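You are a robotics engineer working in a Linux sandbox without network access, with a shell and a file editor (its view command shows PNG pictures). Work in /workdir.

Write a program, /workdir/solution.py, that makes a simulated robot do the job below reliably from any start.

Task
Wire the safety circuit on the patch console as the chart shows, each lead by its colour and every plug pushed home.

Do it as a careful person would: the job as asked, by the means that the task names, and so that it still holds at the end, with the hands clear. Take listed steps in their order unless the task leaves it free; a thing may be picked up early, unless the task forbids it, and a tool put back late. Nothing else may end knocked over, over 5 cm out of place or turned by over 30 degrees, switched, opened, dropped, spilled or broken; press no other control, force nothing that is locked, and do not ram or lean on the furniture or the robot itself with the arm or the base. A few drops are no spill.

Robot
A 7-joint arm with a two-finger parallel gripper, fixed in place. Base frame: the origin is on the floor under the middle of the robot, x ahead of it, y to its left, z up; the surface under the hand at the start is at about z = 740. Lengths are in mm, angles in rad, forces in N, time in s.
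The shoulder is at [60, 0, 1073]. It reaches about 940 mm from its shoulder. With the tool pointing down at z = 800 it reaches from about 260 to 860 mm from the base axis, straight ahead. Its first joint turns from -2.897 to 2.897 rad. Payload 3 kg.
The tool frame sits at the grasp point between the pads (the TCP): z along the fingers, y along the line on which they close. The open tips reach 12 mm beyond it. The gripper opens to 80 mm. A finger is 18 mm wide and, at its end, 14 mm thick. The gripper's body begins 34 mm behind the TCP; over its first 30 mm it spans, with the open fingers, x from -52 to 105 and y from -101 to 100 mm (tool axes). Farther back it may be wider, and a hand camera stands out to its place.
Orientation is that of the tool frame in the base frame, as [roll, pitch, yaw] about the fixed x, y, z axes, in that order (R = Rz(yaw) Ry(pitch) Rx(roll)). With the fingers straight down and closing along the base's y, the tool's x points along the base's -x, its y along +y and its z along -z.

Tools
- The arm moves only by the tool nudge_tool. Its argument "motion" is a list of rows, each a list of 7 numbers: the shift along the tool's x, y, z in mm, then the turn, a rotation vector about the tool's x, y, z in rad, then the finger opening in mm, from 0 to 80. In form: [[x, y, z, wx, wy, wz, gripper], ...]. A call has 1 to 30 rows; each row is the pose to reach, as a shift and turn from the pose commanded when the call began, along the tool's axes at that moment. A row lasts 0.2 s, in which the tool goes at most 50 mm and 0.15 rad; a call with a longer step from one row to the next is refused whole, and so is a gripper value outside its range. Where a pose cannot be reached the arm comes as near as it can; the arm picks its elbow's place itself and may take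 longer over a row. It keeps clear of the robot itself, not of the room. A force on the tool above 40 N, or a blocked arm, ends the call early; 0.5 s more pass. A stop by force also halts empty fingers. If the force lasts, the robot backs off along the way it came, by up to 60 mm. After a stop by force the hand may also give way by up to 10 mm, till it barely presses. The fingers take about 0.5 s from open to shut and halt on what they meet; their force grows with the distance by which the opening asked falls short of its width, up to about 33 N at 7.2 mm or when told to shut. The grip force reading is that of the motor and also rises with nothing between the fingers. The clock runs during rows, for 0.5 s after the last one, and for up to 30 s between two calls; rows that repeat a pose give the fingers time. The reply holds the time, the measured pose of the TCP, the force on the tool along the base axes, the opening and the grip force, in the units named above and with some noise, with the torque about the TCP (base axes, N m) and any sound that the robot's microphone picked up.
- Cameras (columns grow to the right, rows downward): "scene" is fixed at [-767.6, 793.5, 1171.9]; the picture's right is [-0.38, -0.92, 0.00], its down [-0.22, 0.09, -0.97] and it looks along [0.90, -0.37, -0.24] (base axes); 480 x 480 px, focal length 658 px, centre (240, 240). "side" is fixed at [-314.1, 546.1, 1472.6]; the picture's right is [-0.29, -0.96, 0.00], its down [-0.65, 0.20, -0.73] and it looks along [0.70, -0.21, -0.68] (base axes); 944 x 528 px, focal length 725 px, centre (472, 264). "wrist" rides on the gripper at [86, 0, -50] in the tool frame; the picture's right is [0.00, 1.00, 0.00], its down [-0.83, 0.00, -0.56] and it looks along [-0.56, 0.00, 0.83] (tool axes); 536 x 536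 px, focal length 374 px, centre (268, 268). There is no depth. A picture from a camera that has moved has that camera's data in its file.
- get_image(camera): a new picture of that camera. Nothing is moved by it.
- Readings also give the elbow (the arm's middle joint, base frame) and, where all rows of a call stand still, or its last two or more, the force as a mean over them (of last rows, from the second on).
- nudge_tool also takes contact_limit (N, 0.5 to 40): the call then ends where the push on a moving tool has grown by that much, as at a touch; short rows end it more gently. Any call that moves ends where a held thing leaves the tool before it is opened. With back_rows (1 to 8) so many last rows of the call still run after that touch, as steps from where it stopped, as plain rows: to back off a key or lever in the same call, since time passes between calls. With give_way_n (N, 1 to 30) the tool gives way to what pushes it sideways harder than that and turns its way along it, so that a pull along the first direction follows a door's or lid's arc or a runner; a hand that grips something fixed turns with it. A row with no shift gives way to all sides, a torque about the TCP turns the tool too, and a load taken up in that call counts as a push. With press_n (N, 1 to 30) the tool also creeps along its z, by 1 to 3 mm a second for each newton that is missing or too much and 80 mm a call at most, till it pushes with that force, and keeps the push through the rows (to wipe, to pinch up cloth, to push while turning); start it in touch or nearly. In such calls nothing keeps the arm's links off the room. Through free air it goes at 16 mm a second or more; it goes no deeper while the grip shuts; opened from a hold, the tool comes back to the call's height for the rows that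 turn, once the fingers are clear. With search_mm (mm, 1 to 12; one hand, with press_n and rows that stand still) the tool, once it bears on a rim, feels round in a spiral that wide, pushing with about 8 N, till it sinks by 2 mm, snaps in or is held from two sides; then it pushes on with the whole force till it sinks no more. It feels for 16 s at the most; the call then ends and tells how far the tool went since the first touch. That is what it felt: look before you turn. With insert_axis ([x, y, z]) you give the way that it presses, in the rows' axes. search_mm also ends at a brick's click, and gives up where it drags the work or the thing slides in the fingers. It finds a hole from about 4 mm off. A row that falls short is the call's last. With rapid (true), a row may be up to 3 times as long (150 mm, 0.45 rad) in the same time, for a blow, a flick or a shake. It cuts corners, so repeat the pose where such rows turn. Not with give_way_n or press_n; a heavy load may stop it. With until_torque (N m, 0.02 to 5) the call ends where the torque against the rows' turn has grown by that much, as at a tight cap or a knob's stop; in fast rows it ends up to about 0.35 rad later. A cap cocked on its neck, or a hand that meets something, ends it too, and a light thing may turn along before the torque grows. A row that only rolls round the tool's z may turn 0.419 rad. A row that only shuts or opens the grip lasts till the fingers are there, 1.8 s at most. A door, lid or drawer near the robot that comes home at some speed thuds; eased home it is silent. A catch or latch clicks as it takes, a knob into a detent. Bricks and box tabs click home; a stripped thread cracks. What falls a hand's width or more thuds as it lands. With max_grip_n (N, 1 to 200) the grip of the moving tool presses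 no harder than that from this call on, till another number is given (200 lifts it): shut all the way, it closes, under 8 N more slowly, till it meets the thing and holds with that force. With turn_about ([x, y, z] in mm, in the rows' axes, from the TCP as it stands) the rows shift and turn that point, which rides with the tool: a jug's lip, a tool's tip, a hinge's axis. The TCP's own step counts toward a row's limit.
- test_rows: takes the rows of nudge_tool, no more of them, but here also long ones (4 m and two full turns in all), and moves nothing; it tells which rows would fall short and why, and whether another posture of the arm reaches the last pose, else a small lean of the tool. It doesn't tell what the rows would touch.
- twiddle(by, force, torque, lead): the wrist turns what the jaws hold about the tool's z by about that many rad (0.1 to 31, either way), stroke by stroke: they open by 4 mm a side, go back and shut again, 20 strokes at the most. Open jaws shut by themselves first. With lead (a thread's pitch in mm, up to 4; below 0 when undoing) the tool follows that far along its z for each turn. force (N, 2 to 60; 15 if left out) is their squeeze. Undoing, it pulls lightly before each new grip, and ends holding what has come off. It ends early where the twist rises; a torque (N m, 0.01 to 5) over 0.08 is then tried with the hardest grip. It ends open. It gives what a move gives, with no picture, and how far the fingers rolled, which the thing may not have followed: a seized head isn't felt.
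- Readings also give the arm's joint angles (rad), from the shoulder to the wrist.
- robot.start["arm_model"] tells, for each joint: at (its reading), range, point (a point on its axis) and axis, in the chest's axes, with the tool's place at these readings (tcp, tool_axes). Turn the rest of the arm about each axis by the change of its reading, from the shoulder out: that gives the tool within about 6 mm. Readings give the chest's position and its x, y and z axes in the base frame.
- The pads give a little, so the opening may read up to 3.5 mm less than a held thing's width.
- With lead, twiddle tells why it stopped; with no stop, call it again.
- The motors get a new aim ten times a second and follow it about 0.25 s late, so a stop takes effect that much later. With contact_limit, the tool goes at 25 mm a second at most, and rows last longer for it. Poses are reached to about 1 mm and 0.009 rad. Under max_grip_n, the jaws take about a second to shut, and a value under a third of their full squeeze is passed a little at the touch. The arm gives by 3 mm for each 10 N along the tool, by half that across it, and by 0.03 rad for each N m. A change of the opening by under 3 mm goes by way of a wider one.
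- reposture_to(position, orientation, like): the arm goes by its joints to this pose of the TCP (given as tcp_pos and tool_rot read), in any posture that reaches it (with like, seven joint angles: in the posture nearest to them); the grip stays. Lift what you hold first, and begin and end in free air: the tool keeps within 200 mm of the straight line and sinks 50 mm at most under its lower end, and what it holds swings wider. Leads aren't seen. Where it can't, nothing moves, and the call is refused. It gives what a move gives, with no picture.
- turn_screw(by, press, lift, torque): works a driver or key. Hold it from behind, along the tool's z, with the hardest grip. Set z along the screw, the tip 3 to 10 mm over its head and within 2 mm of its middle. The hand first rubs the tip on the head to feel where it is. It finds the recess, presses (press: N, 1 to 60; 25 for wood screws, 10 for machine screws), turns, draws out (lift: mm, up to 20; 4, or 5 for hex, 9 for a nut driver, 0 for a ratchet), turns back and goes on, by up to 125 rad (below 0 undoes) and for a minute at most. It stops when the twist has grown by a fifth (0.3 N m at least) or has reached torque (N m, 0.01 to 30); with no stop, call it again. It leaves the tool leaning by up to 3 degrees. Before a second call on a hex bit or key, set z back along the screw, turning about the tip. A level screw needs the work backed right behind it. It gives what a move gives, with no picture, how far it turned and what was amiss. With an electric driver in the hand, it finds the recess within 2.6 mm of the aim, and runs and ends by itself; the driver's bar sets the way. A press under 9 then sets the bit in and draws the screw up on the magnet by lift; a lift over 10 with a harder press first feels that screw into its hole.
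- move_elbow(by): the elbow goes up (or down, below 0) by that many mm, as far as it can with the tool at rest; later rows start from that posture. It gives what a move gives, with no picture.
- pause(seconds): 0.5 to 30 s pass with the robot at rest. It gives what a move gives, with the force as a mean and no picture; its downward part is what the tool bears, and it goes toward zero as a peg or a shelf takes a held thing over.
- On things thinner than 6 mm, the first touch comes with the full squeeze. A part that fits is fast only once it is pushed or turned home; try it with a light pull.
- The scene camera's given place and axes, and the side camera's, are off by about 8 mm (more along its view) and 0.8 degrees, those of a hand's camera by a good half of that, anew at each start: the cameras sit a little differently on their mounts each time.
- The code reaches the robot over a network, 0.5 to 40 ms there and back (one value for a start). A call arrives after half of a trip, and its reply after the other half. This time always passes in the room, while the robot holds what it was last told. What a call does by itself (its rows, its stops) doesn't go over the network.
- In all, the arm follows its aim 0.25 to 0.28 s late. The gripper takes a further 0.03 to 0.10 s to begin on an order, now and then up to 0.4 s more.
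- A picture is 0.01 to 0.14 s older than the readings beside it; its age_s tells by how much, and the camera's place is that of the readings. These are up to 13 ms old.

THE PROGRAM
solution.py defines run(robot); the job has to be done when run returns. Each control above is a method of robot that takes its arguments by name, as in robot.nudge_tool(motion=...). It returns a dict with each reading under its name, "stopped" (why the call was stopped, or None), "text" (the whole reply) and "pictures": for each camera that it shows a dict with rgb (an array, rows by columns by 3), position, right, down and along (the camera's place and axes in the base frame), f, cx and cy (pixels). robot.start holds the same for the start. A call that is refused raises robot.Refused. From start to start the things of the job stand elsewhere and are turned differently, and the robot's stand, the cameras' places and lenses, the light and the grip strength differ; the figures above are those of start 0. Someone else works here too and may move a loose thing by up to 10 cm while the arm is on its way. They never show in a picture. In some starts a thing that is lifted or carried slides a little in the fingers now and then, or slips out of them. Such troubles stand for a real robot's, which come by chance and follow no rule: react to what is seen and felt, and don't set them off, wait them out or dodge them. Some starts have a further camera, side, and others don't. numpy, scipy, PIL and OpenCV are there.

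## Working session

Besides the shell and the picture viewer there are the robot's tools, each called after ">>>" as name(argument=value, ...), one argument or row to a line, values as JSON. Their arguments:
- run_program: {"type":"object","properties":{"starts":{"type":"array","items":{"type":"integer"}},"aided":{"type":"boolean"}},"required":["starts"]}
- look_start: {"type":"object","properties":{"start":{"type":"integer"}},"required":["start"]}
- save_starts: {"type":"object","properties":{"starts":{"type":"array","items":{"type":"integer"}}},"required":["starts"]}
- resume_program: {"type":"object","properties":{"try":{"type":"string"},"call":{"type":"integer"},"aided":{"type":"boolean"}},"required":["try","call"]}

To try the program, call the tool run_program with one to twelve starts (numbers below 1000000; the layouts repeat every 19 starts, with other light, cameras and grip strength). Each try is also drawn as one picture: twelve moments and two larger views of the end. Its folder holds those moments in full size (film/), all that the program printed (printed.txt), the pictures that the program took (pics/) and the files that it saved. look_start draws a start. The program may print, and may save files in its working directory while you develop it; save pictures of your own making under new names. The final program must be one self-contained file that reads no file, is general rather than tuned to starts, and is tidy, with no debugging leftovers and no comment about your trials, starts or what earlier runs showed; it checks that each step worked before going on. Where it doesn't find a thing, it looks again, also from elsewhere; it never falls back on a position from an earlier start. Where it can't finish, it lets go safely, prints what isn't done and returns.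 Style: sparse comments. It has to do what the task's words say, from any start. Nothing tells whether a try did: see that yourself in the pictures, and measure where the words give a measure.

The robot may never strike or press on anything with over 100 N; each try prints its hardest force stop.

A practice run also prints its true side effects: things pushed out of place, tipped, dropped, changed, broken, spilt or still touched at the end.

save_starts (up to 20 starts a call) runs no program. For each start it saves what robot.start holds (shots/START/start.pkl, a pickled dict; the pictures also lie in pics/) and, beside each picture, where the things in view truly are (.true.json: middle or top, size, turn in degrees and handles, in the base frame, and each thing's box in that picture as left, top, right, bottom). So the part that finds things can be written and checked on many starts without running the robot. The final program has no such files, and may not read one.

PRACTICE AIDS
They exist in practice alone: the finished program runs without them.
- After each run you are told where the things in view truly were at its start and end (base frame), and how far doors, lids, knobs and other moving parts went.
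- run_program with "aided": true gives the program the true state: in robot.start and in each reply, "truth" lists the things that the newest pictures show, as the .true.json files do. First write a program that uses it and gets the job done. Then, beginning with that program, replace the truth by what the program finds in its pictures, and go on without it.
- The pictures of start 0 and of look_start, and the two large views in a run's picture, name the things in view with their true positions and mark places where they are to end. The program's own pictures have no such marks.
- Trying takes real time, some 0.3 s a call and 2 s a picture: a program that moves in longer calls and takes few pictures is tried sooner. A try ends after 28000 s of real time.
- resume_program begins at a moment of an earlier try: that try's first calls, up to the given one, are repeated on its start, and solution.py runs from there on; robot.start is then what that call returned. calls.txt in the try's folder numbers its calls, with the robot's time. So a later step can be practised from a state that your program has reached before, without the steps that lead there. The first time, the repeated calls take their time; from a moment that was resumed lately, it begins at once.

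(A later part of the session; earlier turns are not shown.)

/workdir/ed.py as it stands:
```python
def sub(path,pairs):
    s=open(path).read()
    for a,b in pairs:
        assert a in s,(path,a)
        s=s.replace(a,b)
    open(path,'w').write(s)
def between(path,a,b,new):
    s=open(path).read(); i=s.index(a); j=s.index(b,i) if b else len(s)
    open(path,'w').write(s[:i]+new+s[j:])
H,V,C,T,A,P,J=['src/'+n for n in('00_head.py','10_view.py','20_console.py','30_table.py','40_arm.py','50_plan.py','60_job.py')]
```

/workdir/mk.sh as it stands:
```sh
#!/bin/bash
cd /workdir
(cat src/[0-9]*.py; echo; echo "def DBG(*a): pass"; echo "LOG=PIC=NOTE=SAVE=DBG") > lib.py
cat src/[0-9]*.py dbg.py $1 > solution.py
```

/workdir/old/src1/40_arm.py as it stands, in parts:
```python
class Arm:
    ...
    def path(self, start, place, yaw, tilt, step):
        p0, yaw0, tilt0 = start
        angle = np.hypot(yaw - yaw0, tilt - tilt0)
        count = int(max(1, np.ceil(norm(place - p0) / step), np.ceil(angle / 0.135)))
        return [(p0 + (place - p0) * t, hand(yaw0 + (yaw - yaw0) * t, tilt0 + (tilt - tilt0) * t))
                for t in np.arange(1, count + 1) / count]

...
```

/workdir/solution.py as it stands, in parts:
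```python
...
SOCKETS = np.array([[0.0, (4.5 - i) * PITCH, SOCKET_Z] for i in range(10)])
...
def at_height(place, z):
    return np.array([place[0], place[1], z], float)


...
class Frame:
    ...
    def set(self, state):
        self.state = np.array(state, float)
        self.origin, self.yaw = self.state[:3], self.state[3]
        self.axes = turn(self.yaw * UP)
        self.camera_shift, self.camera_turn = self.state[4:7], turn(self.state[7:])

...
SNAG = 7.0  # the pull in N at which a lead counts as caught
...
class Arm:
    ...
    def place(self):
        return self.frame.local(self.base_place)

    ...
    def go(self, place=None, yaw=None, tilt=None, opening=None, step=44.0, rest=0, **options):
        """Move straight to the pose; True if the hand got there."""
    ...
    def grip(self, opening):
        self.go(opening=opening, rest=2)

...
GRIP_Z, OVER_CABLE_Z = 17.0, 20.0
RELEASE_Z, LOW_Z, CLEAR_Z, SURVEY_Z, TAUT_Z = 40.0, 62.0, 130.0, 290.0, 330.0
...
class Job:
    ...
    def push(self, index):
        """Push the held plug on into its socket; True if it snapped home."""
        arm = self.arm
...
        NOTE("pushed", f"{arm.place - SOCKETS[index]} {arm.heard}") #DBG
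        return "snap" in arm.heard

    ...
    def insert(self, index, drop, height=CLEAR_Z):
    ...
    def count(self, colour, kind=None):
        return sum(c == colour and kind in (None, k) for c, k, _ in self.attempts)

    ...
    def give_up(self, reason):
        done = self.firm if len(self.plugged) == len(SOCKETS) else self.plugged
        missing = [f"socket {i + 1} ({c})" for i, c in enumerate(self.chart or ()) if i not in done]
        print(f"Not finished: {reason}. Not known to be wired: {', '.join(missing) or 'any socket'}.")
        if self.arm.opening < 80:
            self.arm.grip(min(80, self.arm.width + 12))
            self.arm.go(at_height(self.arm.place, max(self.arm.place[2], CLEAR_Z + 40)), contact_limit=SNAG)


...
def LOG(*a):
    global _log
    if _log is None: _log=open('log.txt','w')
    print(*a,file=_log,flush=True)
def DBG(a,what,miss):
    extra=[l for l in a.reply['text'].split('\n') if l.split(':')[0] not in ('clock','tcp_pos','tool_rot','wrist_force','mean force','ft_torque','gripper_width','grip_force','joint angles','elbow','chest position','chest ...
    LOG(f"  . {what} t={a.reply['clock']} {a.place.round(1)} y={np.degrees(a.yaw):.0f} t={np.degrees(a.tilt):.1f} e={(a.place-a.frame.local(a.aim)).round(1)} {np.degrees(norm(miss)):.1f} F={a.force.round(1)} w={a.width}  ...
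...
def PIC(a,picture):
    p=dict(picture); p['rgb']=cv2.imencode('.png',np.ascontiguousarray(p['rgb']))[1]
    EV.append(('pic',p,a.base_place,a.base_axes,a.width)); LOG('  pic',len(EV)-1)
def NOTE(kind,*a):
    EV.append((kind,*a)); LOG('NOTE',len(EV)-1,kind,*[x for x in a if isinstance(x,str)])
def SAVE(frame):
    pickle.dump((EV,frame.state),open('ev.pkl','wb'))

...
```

```bash
cd /workdir && cat > fin.py <<'EOF'
import glob,re,ast,builtins
parts=[''.join(l for l in open(f) if '#DBG' not in l).strip('\n') for f in sorted(glob.glob('src/[0-9]*.py'))]
s='\n\n\n'.join(parts)+'\n'
open('solution.py','w').write(s)
tree=ast.parse(s)
print('lines',s.count('\n'),'longest',max(map(len,s.split('\n'))),'dbg',re.findall(r'DBG|LOG|NOTE|PIC\b|SAVE|open\(',s),'triple blank','\n\n\n\n' in s)
# names that are defined and never used
names=[n.id for n in ast.walk(tree) if isinstance(n,ast.Name) and isinstance(n.ctx,ast.Load)]+[n.attr for n in ast.walk(tree) if isinstance(n,ast.Attribute) and isinstance(n.ctx,ast.Load)]
defs=[n.name for n in ast.walk(tree) if isinstance(n,(ast.FunctionDef,ast.ClassDef))]+[n.attr for n in ast.walk(tree) if isinstance(n,ast.Attribute) and isinstance(n.ctx,ast.Store)]
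for n in tree.body:
    if isinstance(n,ast.Assign): defs+=[m.id for t in n.targets for m in ast.walk(t) if isinstance(m,ast.Name)]
    if isinstance(n,(ast.Import,ast.ImportFrom)): defs+=[a.asname or a.name for a in n.names]
print('unused',sorted(set(defs)-set(names)))
for f in ast.walk(tree):
    if isinstance(f,ast.FunctionDef):
        st={n.id for n in ast.walk(f) if isinstance(n,ast.Name) and isinstance(n.ctx,ast.Store)}|{a.arg for a in f.args.args}
        ld={n.id for n in ast.walk(f) if isinstance(n,ast.Name) and isinstance(n.ctx,ast.Load)}
        if st-ld-{'_','self'}: print('unused local',f.name,st-ld)
allst={n.id for n in ast.walk(tree) if isinstance(n,ast.Name) and isinstance(n.ctx,ast.Store)}|{a.arg for a in ast.walk(tree) if isinstance(a,ast.arg)}|set(defs)|set(dir(builtins))|{h.name for h in ast.walk(tree) if isinstance(h,ast.ExceptHandler)}
print('undefined',{n.id for n in ast.walk(tree) if isinstance(n,ast.Name)}-allst)
EOF
python fin.py && python -c "import solution" && grep -n "#" solution.py && sed -n '/^MOST_STEPS/,$p' solution.py | sed -n '95,260p'
```

```text
lines 1425 longest 120 dbg [] triple blank False
unused ['__init__', 'run']
unused local push {'index'}
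undefined set()
26:# A plug's own frame has its origin in the middle of the body and x along the pin.
239:# The leads' hues, in a picture that has been divided by the table's colour.
253:    # Black plastic is bluer than a shadow on the table, and blur makes a thin cable paler than it is.
285:LINK = 4.0  # the spacing of the points along a cable
514:SNAG = 7.0  # the pull in N at which a lead counts as caught
515:ROOM_HALF = TABLE_HALF + 28  # a wall may stand beyond either end of the table
655:        # The hand misses its aim a little; a short move keeps that miss, a long one doesn't.
719:# A plug is held with the fingers leaning forward, so that the hand passes over the console.
724:CROWDED = 90.0  # the cost from which a plug is drawn into the clear before it is taken
830:    length: float  # from the fingers to a loose plug
831:    along: float  # the cable's direction towards that plug
894:            # The two ends hang side by side, one before and one behind the fingers.
950:SEATED = 2.8  # the widest gap in mm that a plug that is home may seem to have
967:        self.firm = set()  # the plugs that were pressed once more at the end, with no pull on a lead since
968:        self.blocked = None  # a socket that has just refused its plug
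971:        self.offsets = []  # how far to the left of its socket the hand was as each plug went home
1190:            # A plug that sits askew in the fingers binds; let go, and the socket sets it straight.
            arm.go(at_height(slack, max(slack[2], min(arm.place[2], CLEAR_Z))), opening=80, contact_limit=SNAG)
            if arm.place[2] > CLEAR_Z - 5:
                arm.go(yaw=yaw + 0.8 * dodge, contact_limit=SNAG)
        raise Stuck("a cable is hooked on the hand")

    def settle(self, place, yaw, tilt, within):
        for _ in range(4):
            self.arm.go(place, yaw, tilt, rest=1)
            if norm((self.arm.place - place) * (0.6, 1, 1)) < within:
                return True
        return norm(self.arm.place - place) < 2 * within

    def hover(self, grip, aside=0.0):
        """Look at the place of a grip from close above."""
        tilt = min(grip.tilt, LOOK_TILT)
        place = at_height(grip.place + aside * heading(grip.yaw + np.pi / 2), CLEAR_Z)
        view = self.look_from(self.arm.nearest(place, grip.yaw, tilt), grip.yaw, tilt)
        if self.arm.stopped:
            raise Trouble("the way is blocked")
        return view

    def close_on(self, grip):
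        arm = self.arm
        high, low = grip.above(max(LOW_Z, grip.place[2] + 25)), grip.above(grip.place[2] + 15)
        if not (arm.go(high, grip.yaw, grip.tilt, opening=grip.opening) and arm.go(low, step=12, rest=1)
                and self.settle(low, grip.yaw, grip.tilt, 1.2)):
            raise Trouble("the way down is blocked")
        if arm.go(grip.above(grip.place[2] + 3), step=4, rest=1, contact_limit=6):
            arm.go(grip.place, step=1, rest=1, contact_limit=4)
        if arm.force[2] > 2:
            arm.go(arm.place + (0.5 + 0.3 * arm.force[2]) * UP)
        arm.grip(0)

    def spot_cable(self, colour, pinch):
        """The grip, set right by two close views, for a stiff loop may stand well above the table."""
        grip, eye = pinch.grip, self.table.eye(pinch.grip.place)
        heights, offsets = np.arange(2, 80, 1.5), np.arange(-6, 6.1, 0.5)
        places = (slide(eye, at_height(grip.place, MAP_Z), heights)[:, None]
                  + np.outer(offsets, heading(pinch.along + np.pi / 2)))
        pieces = places[:, :, None] + np.outer((-5, 0, 5), heading(pinch.along))
        scores = []
        for aside in (-25, 25):
            view = self.hover(grip, aside)
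            near = TableMap([view])
            blurred = cv2.GaussianBlur(near.scores[colour], (0, 0), 1.5)
            scores.append(near.read(blurred, slide(view.pose()[0], pieces, MAP_Z)).mean(-1))
        score = np.min(scores, 0) - 0.02 * abs(offsets) - 0.002 * heights[:, None]
        place = places[np.unravel_index(score.argmax(), score.shape)]
        if score.max() < 0.2:
            raise Trouble("the cable has moved")
        grip = replace(grip, place=at_height(place, max(grip.place[2], place[2] + 4)))
        if not grip.fits(self.plugged):
            raise Trouble("the cable is too near the console")
        return grip

    def shift(self, colour, pinch, path, yaw):
        """Lift a lead by its cable and lay it down again along the path."""
        arm = self.arm
        grip = self.spot_cable(colour, pinch)
        self.close_on(grip)
        if arm.width < 1.2:
            raise Trouble("the cable was missed")
        tilt = min(grip.tilt, 0)
        clear, top = (arm.nearest(at_height(grip.place, z), grip.yaw, tilt) for z in (CLEAR_Z, path[0, 2]))
        halfway = (arm.unwrap(top, grip.yaw) + arm.unwrap(path[0], yaw)) / 2
        legs = [(grip.above(max(LOW_Z, grip.place[2] + 15)), grip.yaw, grip.tilt),
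                (clear, grip.yaw, tilt), (top, grip.yaw, tilt),
                (arm.nearest((top + path[0]) / 2, halfway, 0), halfway, 0), *((place, yaw, 0) for place in path)]
        for k, leg in enumerate(legs):
            arm.draw(*leg)
            if (arm.stopped or norm(arm.place - leg[0]) > 30) and k < len(legs) - 1:
                trouble = Trouble("the lead is caught" if arm.stopped else "the arm fell short")
                for back in legs[:k][::-1]:
                    arm.go(*back, contact_limit=SNAG)
                arm.grip(16)
                raise trouble
        arm.grip(16)
        self.rise()

    def take(self, plug, grip, bold):
        """Pick the plug up; gives how far its axis is below the tool point."""
        arm = self.arm
        view = self.hover(grip)
        near = TableMap([view])
        again = [p for p in near.plugs(plug.colour) if norm(p.place - plug.place) < 14]
        seen = refine_plug(view, again[0] if again else plug)
        if seen.score < 0.35 or abs(wrap(seen.yaw - plug.yaw)) > 0.5 or norm(seen.place - plug.place) > 6 and not bold:
            raise Trouble("the plug has moved")
        grip = plan_grip(arm, near, seen, self.plugged)
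        if grip is None or grip.cost > CROWDED + 30 and not bold:
            raise Trouble("the plug is covered")
        self.close_on(grip)
        if not 9.5 < arm.width < (17.5 if bold else 12.6):
            raise Trouble("the plug isn't square in the fingers")
        drop = arm.place[2] - max(BODY_SIDE, arm.width / 2)
        over_pin = area(near, round_plug(near, seen), seen.place, seen.yaw, (4, 34), (0, 6))
        if over_pin > 30 or seen.point(BODY_HALF + PIN)[0] > -60:
            arm.go(arm.place - 35 * heading(grip.yaw) + 7 * UP, contact_limit=SNAG)
        if not arm.go(replace(grip, place=arm.place).above(LOW_Z), contact_limit=SNAG):
            raise Trouble("the lead is caught")
        return drop

    def carry(self, *poses):
        """Take the held plug through places and yaws, above the cables and with its pin down; True if it got there."""
        arm = self.arm
        for k, (place, yaw) in enumerate([(arm.place, arm.yaw), *poses]):
            goal = arm.nearest(np.array([min(place[0], -70), place[1], max(place[2], CLEAR_Z)]), yaw, 0)
            if not arm.draw(goal, yaw, 0) and k == 0 or arm.width < 9:
                return False
        return norm(arm.place - goal) < 15

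    def push(self, index):
        """Push the held plug on into its socket; True if it snapped home."""
        arm = self.arm
        short = max(0, -BODY_HALF - GRIP_BACK - arm.place[0])
        arm.go(arm.place + (short + 8) * AHEAD, step=2, rest=1, contact_limit=20)
        return "snap" in arm.heard

    def push_anew(self, index, x):
        """Take a fresh hold of a plug that sticks in its socket, and push."""
        self.settle((x, SOCKETS[index, 1], SOCKET_Z + GRIP_Z - BODY_SIDE), 0, TILT, 0.7)
        self.arm.grip(0)
        self.push(index)

    def bring(self, index, home, height):
        """Bring the held plug down close before its socket, so that no cable is swept in ahead of it."""
        arm, anchor = self.arm, self.anchor(self.chart[index])
        way = [] if anchor is None else [drawn_back(SOCKETS[index], anchor, z) for z in sorted({height, CLEAR_Z})[::-1]]
        front = home - (PIN + 9) * AHEAD
        there = self.carry(*((place, 0) for place in [*way, front - 60 * AHEAD]))
        there = there and arm.draw(front + 45 * UP, 0, TILT) and arm.draw(front + 3 * UP)
        if there:
            self.settle(front + 3 * AHEAD, 0, TILT, 0.7)
        if arm.width < 9:
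            raise Trouble("the plug has slipped out")
        if not there:
            raise Trouble("the lead is caught")

    def insert(self, index, drop, height=CLEAR_Z):
        arm = self.arm
        home = SOCKETS[index] + (-BODY_HALF - GRIP_BACK, np.median(self.offsets or 0), drop)
        self.bring(index, home, height)
        arm.heard = ""
        arm.go(arm.place + 13 * AHEAD, step=2, rest=1, contact_limit=8)
        if arm.place[0] < home[0] - PIN + 3.5:
            arm.go(rest=3, press_n=12, search_mm=5, insert_axis=(AHEAD @ arm.axes).tolist())
        if not self.push(index) and arm.place[0] > home[0] - 10:
            # A plug that sits askew in the fingers binds; let go, and the socket sets it straight.
            arm.grip(20)
            self.push_anew(index, arm.place[0] - 1)
        if "snap" not in arm.heard:
            self.blocked = index
            arm.go(arm.place - 30 * AHEAD, step=10)
            raise Trouble("the plug didn't snap home")
        self.plugged.add(index)
        self.offsets.append(arm.place[1] - SOCKETS[index, 1])
        self.leave_socket()
        self.rise()

    def leave_socket(self):
        self.arm.grip(24)
        self.arm.go(self.arm.place + (-22, 0, 25), step=15)

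    def hold(self, index, gap=0.0):
        """Close the fingers on a plug that is in its socket."""
        place = SOCKETS[index] + (-BODY_HALF - GRIP_BACK - gap, np.median(self.offsets), GRIP_Z - BODY_SIDE)
```

```bash
cd /workdir && cat > /tmp/e3.py <<'EOF'
import sys; sys.path.insert(0,'/workdir')
from ed import *
sub(J,[('def push(self, index):','def push(self):'),('self.push(index)','self.push()'),
('{arm.place - SOCKETS[index]} {arm.heard}','{arm.place} {arm.heard}'),
('''        if self.arm.opening < 80:
            self.arm.grip(min(80, self.arm.width + 12))
            self.arm.go(at_height(self.arm.place, max(self.arm.place[2], CLEAR_Z + 40)), contact_limit=SNAG)
''','''        arm = self.arm
        if arm.opening == 0 and arm.width > 1.2:
            arm.go(at_height(arm.place, GRIP_Z + 3), step=4, contact_limit=6)
        if arm.opening < 80:
            arm.grip(min(80, arm.width + 12))
            arm.go(at_height(arm.place, max(arm.place[2], CLEAR_Z + 40)), contact_limit=SNAG)
''')])
EOF
python /tmp/e3.py && ./mk.sh && python fin.py && python -c "import solution" && cp solution.py old/final_a.py && cp -r src old/src_a && sed -n '/    def hold/,$p' solution.py | sed -n '1,45p;150,260p'
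```

```text
lines 1428 longest 120 dbg [] triple blank False
unused ['__init__', 'run']
undefined set()
    def hold(self, index, gap=0.0):
        """Close the fingers on a plug that is in its socket."""
        place = SOCKETS[index] + (-BODY_HALF - GRIP_BACK - gap, np.median(self.offsets), GRIP_Z - BODY_SIDE)
        grip = Grip(place, 0, TILT, 24)
        self.arm.go(grip.above(CLEAR_Z + 20), 0, TILT, opening=grip.opening)
        self.close_on(grip)

    def press(self, index):
        """Push a plug once more, for a pull on its lead may have drawn it out by too little to be seen."""
        arm = self.arm
        self.hold(index)
        held = arm.width > 9
        if held:
            self.push()
        home = held and (arm.stopped or arm.force[0] < -12)
        self.leave_socket()
        arm.go(at_height(arm.place, CLEAR_Z), contact_limit=SNAG)
        if arm.stopped:
            self.firm.clear()
        if arm.stopped or not home:
            raise Trouble("the plug may not be home")
        self.firm.add(index)

    def unplug(self, index, gap=0.0):
        """Pull a plug out of its socket; gives how far its axis is below the tool point."""
        arm = self.arm
        self.hold(index, gap)
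        if not (9.5 < arm.width < 12.6 and arm.go(arm.place - 35 * AHEAD, step=4, contact_limit=30) and arm.width > 9):
            self.leave_socket()
            raise Trouble("the plug didn't come out")
        self.plugged.remove(index)
        return GRIP_Z - BODY_SIDE

    def take_out(self, index, gap):
        self.unplug(index, gap)
        self.blocked = index
        raise Trouble("the plug stood out of its socket")

    def gap(self, view, index):
        """How far a plug stands out of its socket; infinite if it is gone."""
        home = SOCKETS[index] - BODY_HALF * AHEAD
        outline = Outline(view, self.chart[index], home)
        _, score, gap = max((*outline.match(home - gap * AHEAD, np.eye(3)), gap) for gap in np.arange(-4, PIN, 0.5))
        return gap if score > 0.1 else np.inf

                _, plug, grip = min(ready or grips, key=lambda option: option[0] - 0.5 * option[1].place[0])
                index = self.socket_for(lead, plug)
                self.attempts.append((colour, "take", grip.place))
                return colour, lambda: self.insert(index, self.take(plug, grip, not ready))
        return None

    def mend(self, loose):
        """What has to be put right first, if anything: a plug that stands out, or a cable across a socket."""
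        if loose:
            index, gap = loose.popitem()
            return self.chart[index], partial(self.take_out, index, gap)
        blocked, self.blocked = self.blocked, None
        if blocked is None:
            return None
        amounts = {c: self.table.along_face(c, SOCKETS[blocked], SOCKETS[self.sockets(c, True)]) for c in COLOURS}
        suspects = [index for index in self.plugged if amounts[self.chart[index]] > 15]
        if not suspects:
            return None
        index = max(suspects, key=lambda i: (amounts[self.chart[i]], -self.tried(self.chart[i], SOCKETS[i]),
                                             -abs(i - blocked)))
        self.attempts.append((self.chart[index], "redo", SOCKETS[index]))
        return self.chart[index], lambda: self.insert(index, self.unplug(index), TAUT_Z)

    def attempt(self, colour, action):
        try:
            action()
        except Trouble as trouble:
            print(f"{colour} lead: {trouble}; trying again")
            self.let_go(colour)

    def wire(self):
        """Work until every plug has been pressed home and a close look finds it there."""
        self.find_console()
        self.study_console()
        idle = 0
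        for _ in range(MOST_STEPS):
            doubt = any(self.gap(self.table.views[0], index) > SEATED for index in self.plugged)
            loose = self.inspect() if doubt or idle or len(self.plugged) == len(SOCKETS) else {}
            if loose or len(self.plugged) < len(SOCKETS):
                self.firm.clear()
                step = self.mend(loose) or self.choose()
                idle = 0 if step else idle + 1
                if step:
                    self.attempt(*step)
                elif idle > 3:
                    raise Stuck("no way was found to get at the remaining plugs")
            elif self.firm != self.plugged:
                for index in sorted(self.plugged - self.firm):
                    self.attempt(self.chart[index], partial(self.press, index))
                self.rise()
            else:
                self.rise()
                return
            self.table = TableMap(self.look_down(15 * idle))
        raise Stuck("it took too many attempts")

    def give_up(self, reason):
        done = self.firm if len(self.plugged) == len(SOCKETS) else self.plugged
        missing = [f"socket {i + 1} ({c})" for i, c in enumerate(self.chart or ()) if i not in done]
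        print(f"Not finished: {reason}. Not known to be wired: {', '.join(missing) or 'any socket'}.")
        arm = self.arm
        if arm.opening == 0 and arm.width > 1.2:
            arm.go(at_height(arm.place, GRIP_Z + 3), step=4, contact_limit=6)
        if arm.opening < 80:
            arm.grip(min(80, arm.width + 12))
            arm.go(at_height(arm.place, max(arm.place[2], CLEAR_Z + 40)), contact_limit=SNAG)


def run(robot):
    job = Job(robot)
    try:
        job.wire()
    except (Stuck, robot.Refused) as reason:
        job.give_up(reason)
```

>>> run_program(
  starts=[311,312,314,317,319,320,321,323,326,334,335,341],
)

```text
start 311: the program ran to its end; ended at 1153 s after 518 calls; force stops 0; side effects: none; picture: runs/026_start311/film.png
truly, at the start (base frame, mm): red lead middle [570.0, 289.0, 744.0]; red plug middle [528.0, 428.0, 746.0], turned 19.0 degrees; red plug middle [569.0, 436.0, 746.0], turned 28.0 degrees; yellow lead middle [206.0, 580.0, 744.0]; yellow plug middle [289.0, 458.0, 746.0], turned -45.0 degrees; yellow plug middle [322.0, 490.0, 746.0], turned -47.0 degrees; green lead middle [530.0, 210.0, 743.0]; green plug middle [416.0, 305.0, 746.0], turned 124.0 degrees; green plug middle [449.0, 329.0, 746.0], turned -76.0 degrees; black lead middle [391.0, 645.0, 743.0]; black plug middle [490.0, 537.0, 746.0], turned 135.0 degrees; black plug middle [517.0, 570.0, 746.0], turned 128.0 degrees; blue lead middle [290.0, 501.0, 743.0]; blue plug middle [424.0, 442.0, 746.0], turned 159.0 degrees; blue plug middle [435.0, 483.0, 746.0], turned -122.0 degrees
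truly, at the end (base frame, mm): red lead middle [479.0, 442.0, 764.0]; red plug middle [491.0, 597.0, 782.0], turned 132.0 degrees; red plug middle [627.0, 462.0, 782.0], turned 137.0 degrees; yellow lead middle [474.0, 482.0, 761.0]; yellow plug middle [423.0, 665.0, 782.0], turned -115.0 degrees; yellow plug middle [661.0, 427.0, 782.0], turned 72.0 degrees; green lead middle [419.0, 489.0, 759.0]; green plug middle [457.0, 631.0, 782.0], turned -45.0 degrees; green plug middle [559.0, 529.0, 782.0], turned -43.0 degrees; black lead middle [555.0, 350.0, 756.0]; black plug middle [593.0, 495.0, 782.0], turned 141.0 degrees; black plug middle [695.0, 394.0, 782.0], turned 125.0 degrees; blue lead middle [547.0, 383.0, 768.0]; blue plug middle [525.0, 563.0, 782.0], turned 139.0 degrees; blue plug middle [729.0, 360.0, 782.0], turned -42.0 degrees; wiring chart middle [830.0, 626.0, 908.0], turned -43.0 degrees

start 312: the program ran to its end; ended at 1296 s after 586 calls; force stops 0; side effects: none; picture: runs/026_start312/film.png
truly, at the start (base frame, mm): red lead middle [605.0, 340.0, 744.0]; red plug middle [551.0, 475.0, 747.0], turned -76.0 degrees; red plug middle [593.0, 487.0, 746.0], turned 85.0 degrees; yellow lead middle [267.0, 553.0, 743.0]; yellow plug middle [328.0, 420.0, 746.0], turned 132.0 degrees; yellow plug middle [364.0, 443.0, 746.0], turned 134.0 degrees; green lead middle [578.0, 373.0, 744.0]; green plug middle [433.0, 398.0, 746.0], turned 49.0 degrees; green plug middle [448.0, 438.0, 746.0], turned 79.0 degrees; black lead middle [316.0, 708.0, 743.0]; black plug middle [392.0, 583.0, 746.0], turned 123.0 degrees; black plug middle [424.0, 610.0, 746.0], turned 117.0 degrees; blue lead middle [396.0, 644.0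, 743.0]; blue plug middle [453.0, 514.0, 746.0], turned 115.0 degrees; blue plug middle [491.0, 532.0, 746.0], turned 108.0 degrees
truly, at the end (base frame, mm): red lead middle [440.0, 490.0, 763.0]; red plug middle [456.0, 633.0, 782.0], turned -45.0 degrees; red plug middle [591.0, 497.0, 782.0], turned -80.0 degrees; yellow lead middle [429.0, 505.0, 777.0]; yellow plug middle [388.0, 700.0, 782.0], turned 141.0 degrees; yellow plug middle [625.0, 463.0, 782.0], turned -69.0 degrees; green lead middle [412.0, 515.0, 764.0]; green plug middle [422.0, 666.0, 782.0], turned -45.0 degrees; green plug middle [523.0, 565.0, 782.0], turned 143.0 degrees; black lead middle [491.0, 440.0, 761.0]; black plug middle [659.0, 429.0, 782.0], turned 122.0 degrees; black plug middle [557.0, 531.0, 782.0], turned -42.0 degrees; blue lead middle [505.0, 422.0, 761.0]; blue plug middle [693.0, 395.0, 782.0], turned 117.0 degrees; blue plug middle [490.0, 598.0, 782.0], turned -50.0 degrees; wiring chart middle [716.0, 732.0, 908.0], turned -43.0 degrees
black lead: the cable was missed; trying again
black lead: the cable was missed; trying again

start 314: the program ran to its end; ended at 1216 s after 539 calls; force stops 0; side effects: none; picture: runs/026_start314/film.png
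truly, at the start (base frame, mm): red lead middle [643.0, 332.0, 743.0]; red plug middle [522.0, 384.0, 746.0], turned -176.0 degrees; red plug middle [529.0, 425.0, 746.0], turned 164.0 degrees; yellow lead middle [206.0, 516.0, 743.0]; yellow plug middle [289.0, 395.0, 746.0], turned 142.0 degrees; yellow plug middle [320.0, 424.0, 746.0], turned 144.0 degrees; green lead middle [515.0, 201.0, 743.0]; green plug middle [392.0, 279.0, 746.0], turned 134.0 degrees; green plug middle [420.0, 311.0, 746.0], turned 127.0 degrees; black lead middle [350.0, 641.0, 744.0]; black plug middle [438.0, 533.0, 746.0], turned -20.0 degrees; black plug middle [456.0, 537.0, 746.0], turned 103.0 degrees; blue lead middle [344.0, 575.0, 743.0]; blue plug middle [371.0, 431.0, 746.0], turned 86.0 degrees; blue plug middle [410.0, 446.0, 746.0], turned 89.0 degrees
truly, at the end (base frame, mm): red lead middle [404.0, 477.0, 755.0]; red plug middle [420.0, 597.0, 782.0], turned -36.0 degrees; red plug middle [556.0, 461.0, 782.0], turned -47.0 degrees; yellow lead middle [402.0, 483.0, 764.0]; yellow plug middle [352.0, 665.0, 782.0], turned 120.0 degrees; yellow plug middle [590.0, 427.0, 782.0], turned -33.0 degrees; green lead middle [350.0, 485.0, 761.0]; green plug middle [488.0, 529.0, 782.0], turned 144.0 degrees; green plug middle [386.0, 631.0, 782.0], turned 8.0 degrees; black lead middle [476.0, 357.0, 762.0]; black plug middle [624.0, 393.0, 782.0], turned -45.0 degrees; black plug middle [522.0, 495.0, 782.0], turned 163.0 degrees; blue lead middle [484.0, 391.0, 762.0]; blue plug middle [454.0, 563.0, 782.0], turned 46.0 degrees; blue plug middle [658.0, 360.0, 782.0], turned -43.0 degrees; wiring chart middle [581.0, 745.0, 908.0], turned -49.0 degrees

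start 317: the program ran to its end; ended at 1253 s after 554 calls; force stops 0; side effects: none; picture: runs/026_start317/film.png
truly, at the start (base frame, mm): red lead middle [680.0, 376.0, 743.0]; red plug middle [562.0, 463.0, 746.0], turned 138.0 degrees; red plug middle [592.0, 493.0, 746.0], turned 139.0 degrees; yellow lead middle [364.0, 552.0, 743.0]; yellow plug middle [451.0, 434.0, 746.0], turned 171.0 degrees; yellow plug middle [481.0, 464.0, 746.0], turned 165.0 degrees; green lead middle [439.0, 271.0, 742.0]; green plug middle [353.0, 389.0, 746.0], turned 63.0 degrees; green plug middle [390.0, 408.0, 746.0], turned 67.0 degrees; black lead middle [353.0, 671.0, 743.0]; black plug middle [453.0, 564.0, 746.0], turned 135.0 degrees; black plug middle [479.0, 596.0, 746.0], turned 129.0 degrees; blue lead middle [269.0, 599.0, 743.0]; blue plug middle [376.0, 493.0, 746.0], turned 154.0 degrees; blue plug middle [397.0, 535.0, 746.0], turned -84.0 degrees
truly, at the end (base frame, mm): red lead middle [437.0, 483.0, 758.0]; red plug middle [456.0, 633.0, 782.0], turned -45.0 degrees; red plug middle [591.0, 497.0, 782.0], turned -52.0 degrees; yellow lead middle [442.0, 529.0, 766.0]; yellow plug middle [388.0, 700.0, 782.0], turned -45.0 degrees; yellow plug middle [625.0, 463.0, 782.0], turned 121.0 degrees; green lead middle [382.0, 510.0, 766.0]; green plug middle [421.0, 667.0, 782.0], turned -46.0 degrees; green plug middle [523.0, 565.0, 782.0], turned -42.0 degrees; black lead middle [515.0, 390.0, 758.0]; black plug middle [557.0, 531.0, 782.0], turned 154.0 degrees; black plug middle [659.0, 429.0, 782.0], turned -148.0 degrees; blue lead middle [512.0, 419.0, 769.0]; blue plug middle [489.0, 599.0, 782.0], turned 53.0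 degrees; blue plug middle [693.0, 395.0, 782.0], turned 97.0 degrees; wiring chart middle [707.0, 698.0, 908.0], turned -35.0 degrees

start 319: the program ran to its end; ended at 1311 s after 581 calls; force stops 0; side effects: none; picture: runs/026_start319/film.png
truly, at the start (base frame, mm): red lead middle [524.0, 228.0, 743.0]; red plug middle [441.0, 349.0, 746.0], turned 118.0 degrees; red plug middle [479.0, 367.0, 746.0], turned 119.0 degrees; yellow lead middle [-2.0, 484.0, 742.0]; yellow plug middle [120.0, 402.0, 746.0], turned -108.0 degrees; yellow plug middle [137.0, 440.0, 746.0], turned -26.0 degrees; green lead middle [333.0, 224.0, 743.0]; green plug middle [266.0, 354.0, 746.0], turned 104.0 degrees; green plug middle [305.0, 368.0, 746.0], turned 98.0 degrees; black lead middle [292.0, 552.0, 743.0]; black plug middle [355.0, 430.0, 746.0], turned 99.0 degrees; black plug middle [395.0, 444.0, 746.0], turned 112.0 degrees; blue lead middle [82.0, 483.0, 743.0]; blue plug middle [222.0, 440.0, 746.0], turned -122.0 degrees; blue plug middle [228.0, 481.0, 746.0], turned -129.0 degrees
truly, at the end (base frame, mm): red lead middle [263.0, 447.0, 757.0]; red plug middle [279.0, 597.0, 782.0], turned -45.0 degrees; red plug middle [415.0, 461.0, 782.0], turned 144.0 degrees; yellow lead middle [257.0, 475.0, 769.0]; yellow plug middle [211.0, 665.0, 782.0], turned 104.0 degrees; yellow plug middle [449.0, 427.0, 782.0], turned -31.0 degrees; green lead middle [203.0, 495.0, 755.0]; green plug middle [347.0, 529.0, 782.0], turned -29.0 degrees; green plug middle [245.0, 631.0, 782.0], turned 135.0 degrees; black lead middle [351.0, 352.0, 755.0]; black plug middle [483.0, 393.0, 782.0], turned -95.0 degrees; black plug middle [381.0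, 495.0, 782.0], turned 136.0 degrees; blue lead middle [338.0, 370.0, 760.0]; blue plug middle [313.0, 563.0, 782.0], turned -43.0 degrees; blue plug middle [517.0, 360.0, 782.0], turned 142.0 degrees; wiring chart middle [475.0, 767.0, 908.0], turned -46.0 degrees

start 320: the program ran to its end; ended at 1442 s after 658 calls; force stops 1, the hardest at 40 N; side effects: none; picture: runs/026_start320/film.png
truly, at the start (base frame, mm): red lead middle [610.0, 248.0, 743.0]; red plug middle [524.0, 366.0, 746.0], turned 120.0 degrees; red plug middle [561.0, 386.0, 746.0], turned 121.0 degrees; yellow lead middle [343.0, 492.0, 744.0]; yellow plug middle [478.0, 445.0, 746.0], turned 167.0 degrees; yellow plug middle [491.0, 485.0, 746.0], turned -166.0 degrees; green lead middle [474.0, 235.0, 742.0]; green plug middle [383.0, 349.0, 746.0], turned 66.0 degrees; green plug middle [419.0, 370.0, 746.0], turned 70.0 degrees; black lead middle [364.0, 698.0, 743.0]; black plug middle [435.0, 570.0, 746.0], turned 121.0 degrees; black plug middle [469.0, 595.0, 746.0], turned 114.0 degrees; blue lead middle [241.0, 512.0, 743.0]; blue plug middle [382.0, 471.0, 746.0], turned 171.0 degrees; blue plug middle [388.0, 513.0, 746.0], turned 170.0 degrees
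truly, at the end (base frame, mm): red lead middle [436.0, 486.0, 757.0]; red plug middle [456.0, 633.0, 782.0], turned -45.0 degrees; red plug middle [591.0, 497.0, 782.0], turned -16.0 degrees; yellow lead middle [439.0, 509.0, 770.0]; yellow plug middle [388.0, 700.0, 782.0], turned -100.0 degrees; yellow plug middle [625.0, 463.0, 782.0], turned 166.0 degrees; green lead middle [385.0, 508.0, 762.0]; green plug middle [422.0, 666.0, 782.0], turned -45.0 degrees; green plug middle [524.0, 565.0, 782.0], turned -15.0 degrees; black lead middle [517.0, 378.0, 758.0]; black plug middle [659.0, 429.0, 782.0], turned 132.0 degrees; black plug middle [557.0, 531.0, 782.0], turned 170.0 degrees; blue lead middle [530.0, 438.0, 778.0]; blue plug middle [693.0, 395.0, 782.0], turned 138.0 degrees; blue plug middle [490.0, 599.0, 782.0], turned 144.0 degrees; wiring chart middle [803.0, 632.0, 908.0], turned -60.0 degrees
blue lead: the lead is caught; trying again
blue lead: the plug has moved; trying again
blue lead: the lead is caught; trying again
blue lead: the lead is caught; trying again
blue lead: the lead is caught; trying again
blue lead: the lead is caught; trying again

start 321: the program ran to its end; ended at 1224 s after 543 calls; force stops 0; side effects: none; picture: runs/026_start321/film.png
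truly, at the start (base frame, mm): red lead middle [583.0, 282.0, 743.0]; red plug middle [467.0, 370.0, 746.0], turned 137.0 degrees; red plug middle [497.0, 400.0, 746.0], turned 137.0 degrees; yellow lead middle [167.0, 543.0, 744.0]; yellow plug middle [248.0, 414.0, 746.0], turned 166.0 degrees; yellow plug middle [271.0, 453.0, 746.0], turned 152.0 degrees; green lead middle [404.0, 222.0, 742.0]; green plug middle [318.0, 341.0, 746.0], turned 27.0 degrees; green plug middle [355.0, 360.0, 746.0], turned 47.0 degrees; black lead middle [262.0, 698.0, 743.0]; black plug middle [366.0, 594.0, 746.0], turned 137.0 degrees; black plug middle [391.0, 628.0, 746.0], turned 131.0 degrees; blue lead middle [285.0, 545.0, 744.0]; blue plug middle [416.0, 480.0, 746.0], turned 96.0 degrees; blue plug middle [429.0, 520.0, 746.0], turned 100.0 degrees
truly, at the end (base frame, mm): red lead middle [366.0, 482.0, 758.0]; red plug middle [385.0, 633.0, 782.0], turned -45.0 degrees; red plug middle [521.0, 497.0, 782.0], turned -119.0 degrees; yellow lead middle [366.0, 507.0, 766.0]; yellow plug middle [317.0, 700.0, 782.0], turned -45.0 degrees; yellow plug middle [555.0, 463.0, 782.0], turned -116.0 degrees; green lead middle [309.0, 531.0, 762.0]; green plug middle [453.0, 565.0, 782.0], turned 174.0 degrees; green plug middle [351.0, 666.0, 782.0], turned 139.0 degrees; black lead middle [450.0, 391.0, 754.0]; black plug middle [589.0, 429.0, 782.0], turned -40.0 degrees; black plug middle [487.0, 531.0, 782.0], turned 5.0 degrees; blue lead middle [450.0, 437.0, 769.0]; blue plug middle [623.0, 395.0, 782.0], turned 43.0 degrees; blue plug middle [419.0, 599.0, 782.0], turned -41.0 degrees; wiring chart middle [717.0, 652.0, 908.0], turned -43.0 degrees

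start 323: the program ran to its end; ended at 1295 s after 581 calls; force stops 0; side effects: none; picture: runs/026_start323/film.png
truly, at the start (base frame, mm): red lead middle [548.0, 226.0, 743.0]; red plug middle [423.0, 293.0, 746.0], turned 150.0 degrees; red plug middle [444.0, 330.0, 746.0], turned 150.0 degrees; yellow lead middle [81.0, 339.0, 742.0]; yellow plug middle [198.0, 251.0, 746.0], turned -134.0 degrees; yellow plug middle [218.0, 288.0, 746.0], turned -145.0 degrees; green lead middle [456.0, 168.0, 743.0]; green plug middle [310.0, 170.0, 746.0], turned 166.0 degrees; green plug middle [316.0, 211.0, 746.0], turned 160.0 degrees; black lead middle [232.0, 490.0, 743.0]; black plug middle [338.0, 390.0, 746.0], turned 139.0 degrees; black plug middle [362.0, 424.0, 746.0], turned 132.0 degrees; blue lead middle [145.0, 469.0, 743.0]; blue plug middle [234.0, 354.0, 746.0], turned 123.0 degrees; blue plug middle [263.0, 384.0, 746.0], turned 125.0 degrees
truly, at the end (base frame, mm): red lead middle [287.0, 332.0, 753.0]; red plug middle [314.0, 491.0, 782.0], turned -40.0 degrees; red plug middle [450.0, 356.0, 782.0], turned -44.0 degrees; yellow lead middle [297.0, 372.0, 769.0]; yellow plug middle [246.0, 559.0, 782.0], turned 151.0 degrees; yellow plug middle [484.0, 321.0, 782.0], turned -40.0 degrees; green lead middle [238.0, 399.0, 759.0]; green plug middle [382.0, 423.0, 782.0], turned 54.0 degrees; green plug middle [280.0, 525.0, 782.0], turned 112.0 degrees; black lead middle [372.0, 250.0, 760.0]; black plug middle [518.0, 288.0, 782.0], turned -50.0 degrees; black plug middle [416.0, 389.0, 782.0], turned 140.0 degrees; blue lead middle [380.0, 285.0, 765.0]; blue plug middle [552.0, 254.0, 782.0], turned -82.0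 degrees; blue plug middle [348.0, 457.0, 782.0], turned -42.0 degrees; wiring chart middle [575.0, 619.0, 908.0], turned -50.0 degrees

start 326: the program ran to its end; ended at 1644 s after 748 calls; force stops 0; side effects: none; picture: runs/026_start326/film.png
truly, at the start (base frame, mm): red lead middle [507.0, -89.0, 743.0]; red plug middle [458.0, 37.0, 746.0], turned 130.0 degrees; red plug middle [494.0, 59.0, 746.0], turned 117.0 degrees; yellow lead middle [314.0, 359.0, 743.0]; yellow plug middle [337.0, 214.0, 746.0], turned 121.0 degrees; yellow plug middle [377.0, 227.0, 746.0], turned 129.0 degrees; green lead middle [346.0, -179.0, 743.0]; green plug middle [356.0, -33.0, 746.0], turned 73.0 degrees; green plug middle [397.0, -42.0, 746.0], turned 66.0 degrees; black lead middle [532.0, 352.0, 743.0]; black plug middle [517.0, 214.0, 746.0], turned 67.0 degrees; black plug middle [558.0, 205.0, 746.0], turned 78.0 degrees; blue lead middle [408.0, 228.0, 743.0]; blue plug middle [355.0, 90.0, 746.0], turned 75.0 degrees; blue plug middle [397.0, 86.0, 746.0], turned 86.0 degrees; wiring chart middle [809.0, 90.0, 908.0], turned -92.0 degrees
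truly, at the end (base frame, mm): red lead middle [466.0, 140.0, 758.0]; red plug middle [569.0, 225.0, 782.0], turned -92.0 degrees; red plug middle [569.0, 33.0, 782.0], turned -94.0 degrees; yellow lead middle [459.0, 145.0, 766.0]; yellow plug middle [569.0, 321.0, 782.0], turned -134.0 degrees; yellow plug middle [569.0, -15.0, 782.0], turned -90.0 degrees; green lead middle [433.0, 191.0, 758.0]; green plug middle [569.0, 273.0, 782.0], turned -90.0 degrees; green plug middle [569.0, 129.0, 782.0], turned 154.0 degrees; black lead middle [430.0, 0.0, 762.0]; black plug middle [569.0, 81.0, 782.0], turned 94.0 degrees; black plug middle [569.0, -63.0, 782.0], turned -100.0 degrees; blue lead middle [475.0, 32.0, 769.0]; blue plug middle [569.0, -111.0, 782.0], turned -78.0 degrees; blue plug middle [569.0, 177.0, 782.0], turned -87.0 degrees; wiring chart middle [809.0, 90.0, 908.0], turned -92.0 degrees
yellow lead: the cable has moved; trying again
yellow lead: the cable was missed; trying again
yellow lead: the plug has moved; trying again
yellow lead: the plug didn't snap home; trying again

start 334: the program ran to its end; ended at 1382 s after 602 calls; force stops 0; side effects: none; picture: runs/026_start334/film.png
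truly, at the start (base frame, mm): red lead middle [499.0, -178.0, 743.0]; red plug middle [479.0, -34.0, 746.0], turned 92.0 degrees; red plug middle [521.0, -34.0, 746.0], turned 92.0 degrees; yellow lead middle [505.0, 192.0, 743.0]; yellow plug middle [444.0, 59.0, 746.0], turned 82.0 degrees; yellow plug middle [484.0, 47.0, 746.0], turned 84.0 degrees; green lead middle [293.0, -81.0, 742.0]; green plug middle [317.0, 63.0, 746.0], turned -17.0 degrees; green plug middle [357.0, 50.0, 746.0], turned 2.0 degrees; black lead middle [536.0, 329.0, 743.0]; black plug middle [513.0, 192.0, 746.0], turned 46.0 degrees; black plug middle [554.0, 181.0, 746.0], turned 79.0 degrees; blue lead middle [353.0, 288.0, 743.0]; blue plug middle [420.0, 158.0, 746.0], turned 112.0 degrees; blue plug middle [454.0, 182.0, 746.0], turned 115.0 degrees
truly, at the end (base frame, mm): red lead middle [448.0, 127.0, 760.0]; red plug middle [570.0, 225.0, 782.0], turned -90.0 degrees; red plug middle [569.0, 33.0, 782.0], turned -86.0 degrees; yellow lead middle [463.0, 157.0, 759.0]; yellow plug middle [569.0, -15.0, 782.0], turned -90.0 degrees; yellow plug middle [570.0, 321.0, 782.0], turned -85.0 degrees; green lead middle [457.0, 206.0, 758.0]; green plug middle [570.0, 273.0, 782.0], turned 90.0 degrees; green plug middle [570.0, 129.0, 782.0], turned -81.0 degrees; black lead middle [443.0, 9.0, 757.0]; black plug middle [569.0, -63.0, 782.0], turned -109.0 degrees; black plug middle [570.0, 81.0, 782.0], turned 99.0 degrees; blue lead middle [470.0, 33.0, 767.0]; blue plug middle [569.0, -111.0, 782.0], turned -90.0 degrees; blue plug middle [570.0, 177.0, 782.0], turned -96.0 degrees; wiring chart middle [813.0, 201.0, 908.0], turned -76.0 degrees

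start 335: the program ran to its end; ended at 1439 s after 611 calls; force stops 0; side effects: none; picture: runs/026_start335/film.png
truly, at the start (base frame, mm): red lead middle [435.0, 221.0, 745.0]; red plug middle [312.0, 301.0, 746.0], turned -81.0 degrees; red plug middle [341.0, 331.0, 746.0], turned -123.0 degrees; yellow lead middle [3.0, 410.0, 741.0]; yellow plug middle [131.0, 339.0, 746.0], turned -107.0 degrees; yellow plug middle [145.0, 378.0, 746.0], turned -124.0 degrees; green lead middle [400.0, 207.0, 743.0]; green plug middle [257.0, 212.0, 746.0], turned -134.0 degrees; green plug middle [259.0, 253.0, 746.0], turned -147.0 degrees; black lead middle [196.0, 559.0, 743.0]; black plug middle [291.0, 459.0, 746.0], turned 116.0 degrees; black plug middle [325.0, 484.0, 746.0], turned 128.0 degrees; blue lead middle [126.0, 447.0, 743.0]; blue plug middle [234.0, 350.0, 746.0], turned 133.0 degrees; blue plug middle [258.0, 385.0, 746.0], turned 135.0 degrees
truly, at the end (base frame, mm): red lead middle [301.0, 337.0, 759.0]; red plug middle [450.0, 355.0, 782.0], turned -45.0 degrees; red plug middle [314.0, 491.0, 782.0], turned -161.0 degrees; yellow lead middle [287.0, 367.0, 756.0]; yellow plug middle [484.0, 321.0, 782.0], turned -31.0 degrees; yellow plug middle [246.0, 559.0, 782.0], turned 145.0 degrees; green lead middle [238.0, 386.0, 759.0]; green plug middle [280.0, 525.0, 782.0], turned -45.0 degrees; green plug middle [382.0, 423.0, 782.0], turned -28.0 degrees; black lead middle [350.0, 272.0, 770.0]; black plug middle [416.0, 389.0, 782.0], turned -91.0 degrees; black plug middle [518.0, 287.0, 782.0], turned -69.0 degrees; blue lead middle [367.0, 275.0, 754.0]; blue plug middle [552.0, 254.0, 782.0], turned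 86.0 degrees; blue plug middle [348.0, 457.0, 782.0], turned 144.0 degrees; wiring chart middle [651.0, 549.0, 908.0], turned -49.0 degrees

start 341: the program ran to its end; ended at 1619 s after 685 calls; force stops 0; side effects: none; picture: runs/026_start341/film.png
truly, at the start (base frame, mm): red lead middle [506.0, -105.0, 743.0]; red plug middle [477.0, 28.0, 746.0], turned 120.0 degrees; red plug middle [516.0, 43.0, 746.0], turned 108.0 degrees; yellow lead middle [398.0, 266.0, 743.0]; yellow plug middle [328.0, 138.0, 746.0], turned 77.0 degrees; yellow plug middle [368.0, 123.0, 746.0], turned 81.0 degrees; green lead middle [316.0, -107.0, 742.0]; green plug middle [358.0, 32.0, 746.0], turned 29.0 degrees; green plug middle [396.0, 15.0, 746.0], turned 30.0 degrees; black lead middle [513.0, 378.0, 743.0]; black plug middle [520.0, 234.0, 746.0], turned -76.0 degrees; black plug middle [559.0, 236.0, 746.0], turned 91.0 degrees; blue lead middle [465.0, 299.0, 745.0]; blue plug middle [422.0, 152.0, 746.0], turned 74.0 degrees; blue plug middle [463.0, 162.0, 746.0], turned 52.0 degrees
truly, at the end (base frame, mm): red lead middle [461.0, 141.0, 756.0]; red plug middle [569.0, 225.0, 782.0], turned -90.0 degrees; red plug middle [569.0, 33.0, 782.0], turned -99.0 degrees; yellow lead middle [464.0, 144.0, 767.0]; yellow plug middle [569.0, -15.0, 782.0], turned -97.0 degrees; yellow plug middle [569.0, 321.0, 782.0], turned -63.0 degrees; green lead middle [444.0, 182.0, 759.0]; green plug middle [569.0, 273.0, 782.0], turned -49.0 degrees; green plug middle [569.0, 129.0, 782.0], turned 103.0 degrees; black lead middle [456.0, 54.0, 769.0]; black plug middle [569.0, -63.0, 782.0], turned -94.0 degrees; black plug middle [569.0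, 81.0, 782.0], turned -90.0 degrees; blue lead middle [478.0, 34.0, 766.0]; blue plug middle [569.0, 177.0, 782.0], turned 85.0 degrees; blue plug middle [569.0, -111.0, 782.0], turned -88.0 degrees; wiring chart middle [787.0, 30.0, 908.0], turned -92.0 degrees
black lead: the plug didn't snap home; trying again
```

```bash
cd /workdir && ls runs/026_start320 && head -5 runs/026_start320/calls.txt && grep -v "nudge_tool$\|get_image$" runs/026_start320/calls.txt | head -20; ls runs/026_start320/pics | wc -l; ls runs/026_start320/pics | head -5
```

```text
calls.txt
film
film.png
pics
printed.txt
solution.py
1 2.3 s nudge_tool
2 2.3 s get_image
3 3.8 s nudge_tool
4 3.8 s get_image
5 6.1 s nudge_tool
364 856.3 s reposture_to
446 1081.7 s reposture_to
226
000_scene.json
000_scene.png
000_side.json
000_side.png
000_wrist.json
```

View /workdir/runs/026_start320/film.png

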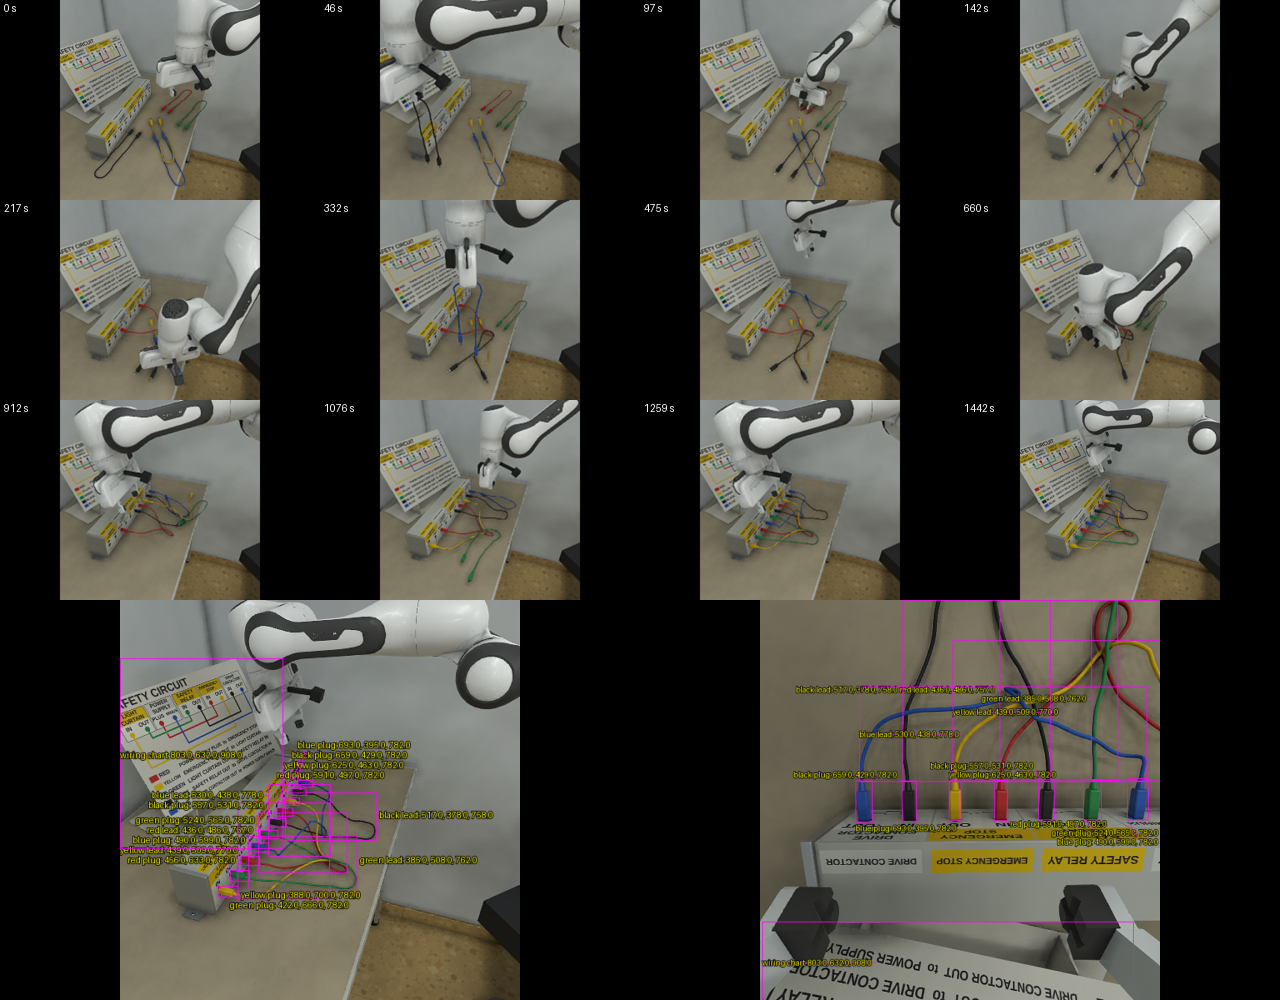

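```bash
cd /workdir && ls runs/026_start320/pics | tr '\n' ' ' | cut -c1-400; echo; cat runs/026_start320/pics/010_wrist.json 2>/dev/null | head -c 400; echo; awk '$4=="get_image"{n++; printf "%d:%s ", n, $2}' runs/026_start320/calls.txt
```

```text
000_scene.json 000_scene.png 000_side.json 000_side.png 000_wrist.json 000_wrist.png 002_wrist.json 002_wrist.png 004_wrist.json 004_wrist.png 007_wrist.json 007_wrist.png 009_wrist.json 009_wrist.png 011_wrist.json 011_wrist.png 014_wrist.json 014_wrist.png 016_wrist.json 016_wrist.png 018_wrist.json 018_wrist.png 021_wrist.json 021_wrist.png 023_wrist.json 023_wrist.png 047_wrist.json 047_wrist.


1:2.3 2:3.8 3:6.1 4:7.7 5:9.3 6:11.3 7:13.1 8:15.1 9:20.8 10:22.1 11:81.8 12:83.8 13:85.8 14:90.2 15:134.5 16:136.5 17:138.5 18:142.5 19:195.9 20:197.9 21:200.0 22:205.1 23:206.4 24:292.9 25:295.6 26:298.4 27:304.4 28:305.8 29:392.5 30:394.5 31:396.3 32:401.2 33:441.1 34:443.1 35:444.9 36:449.9 37:474.7 38:476.7 39:478.7 40:483.1 41:491.2 42:493.2 43:495.2 44:500.5 45:501.8 46:528.1 47:530.0 48:532.0 49:537.1 50:538.4 51:565.0 52:567.2 53:569.2 54:574.5 55:575.9 56:603.1 57:604.9 58:606.7 59:612.0 60:613.2 61:638.5 62:640.3 63:642.3 64:646.0 65:693.9 66:695.8 67:697.8 68:701.5 69:763.2 70:765.3 71:767.5 72:773.0 73:774.3 74:852.7 75:854.7 76:858.1 77:862.7 78:908.5 79:910.4 80:912.4 81:916.8 82:981.1 83:982.9 84:984.7 85:988.8 86:990.1 87:1077.8 88:1079.9 89:1083.5 90:1088.0 91:1133.9 92:1135.9 93:1137.9 94:1141.9 95:1188.0 96:1190.0 97:1192.1 98:1195.2 99:1197.5 100:1199.7 101:1259.1 102:1261.3 103:1263.1 104:1266.1 105:1268.3 106:1429.5 107:1431.7 108:1433.6 109:1435.7 110:1438.0 
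```

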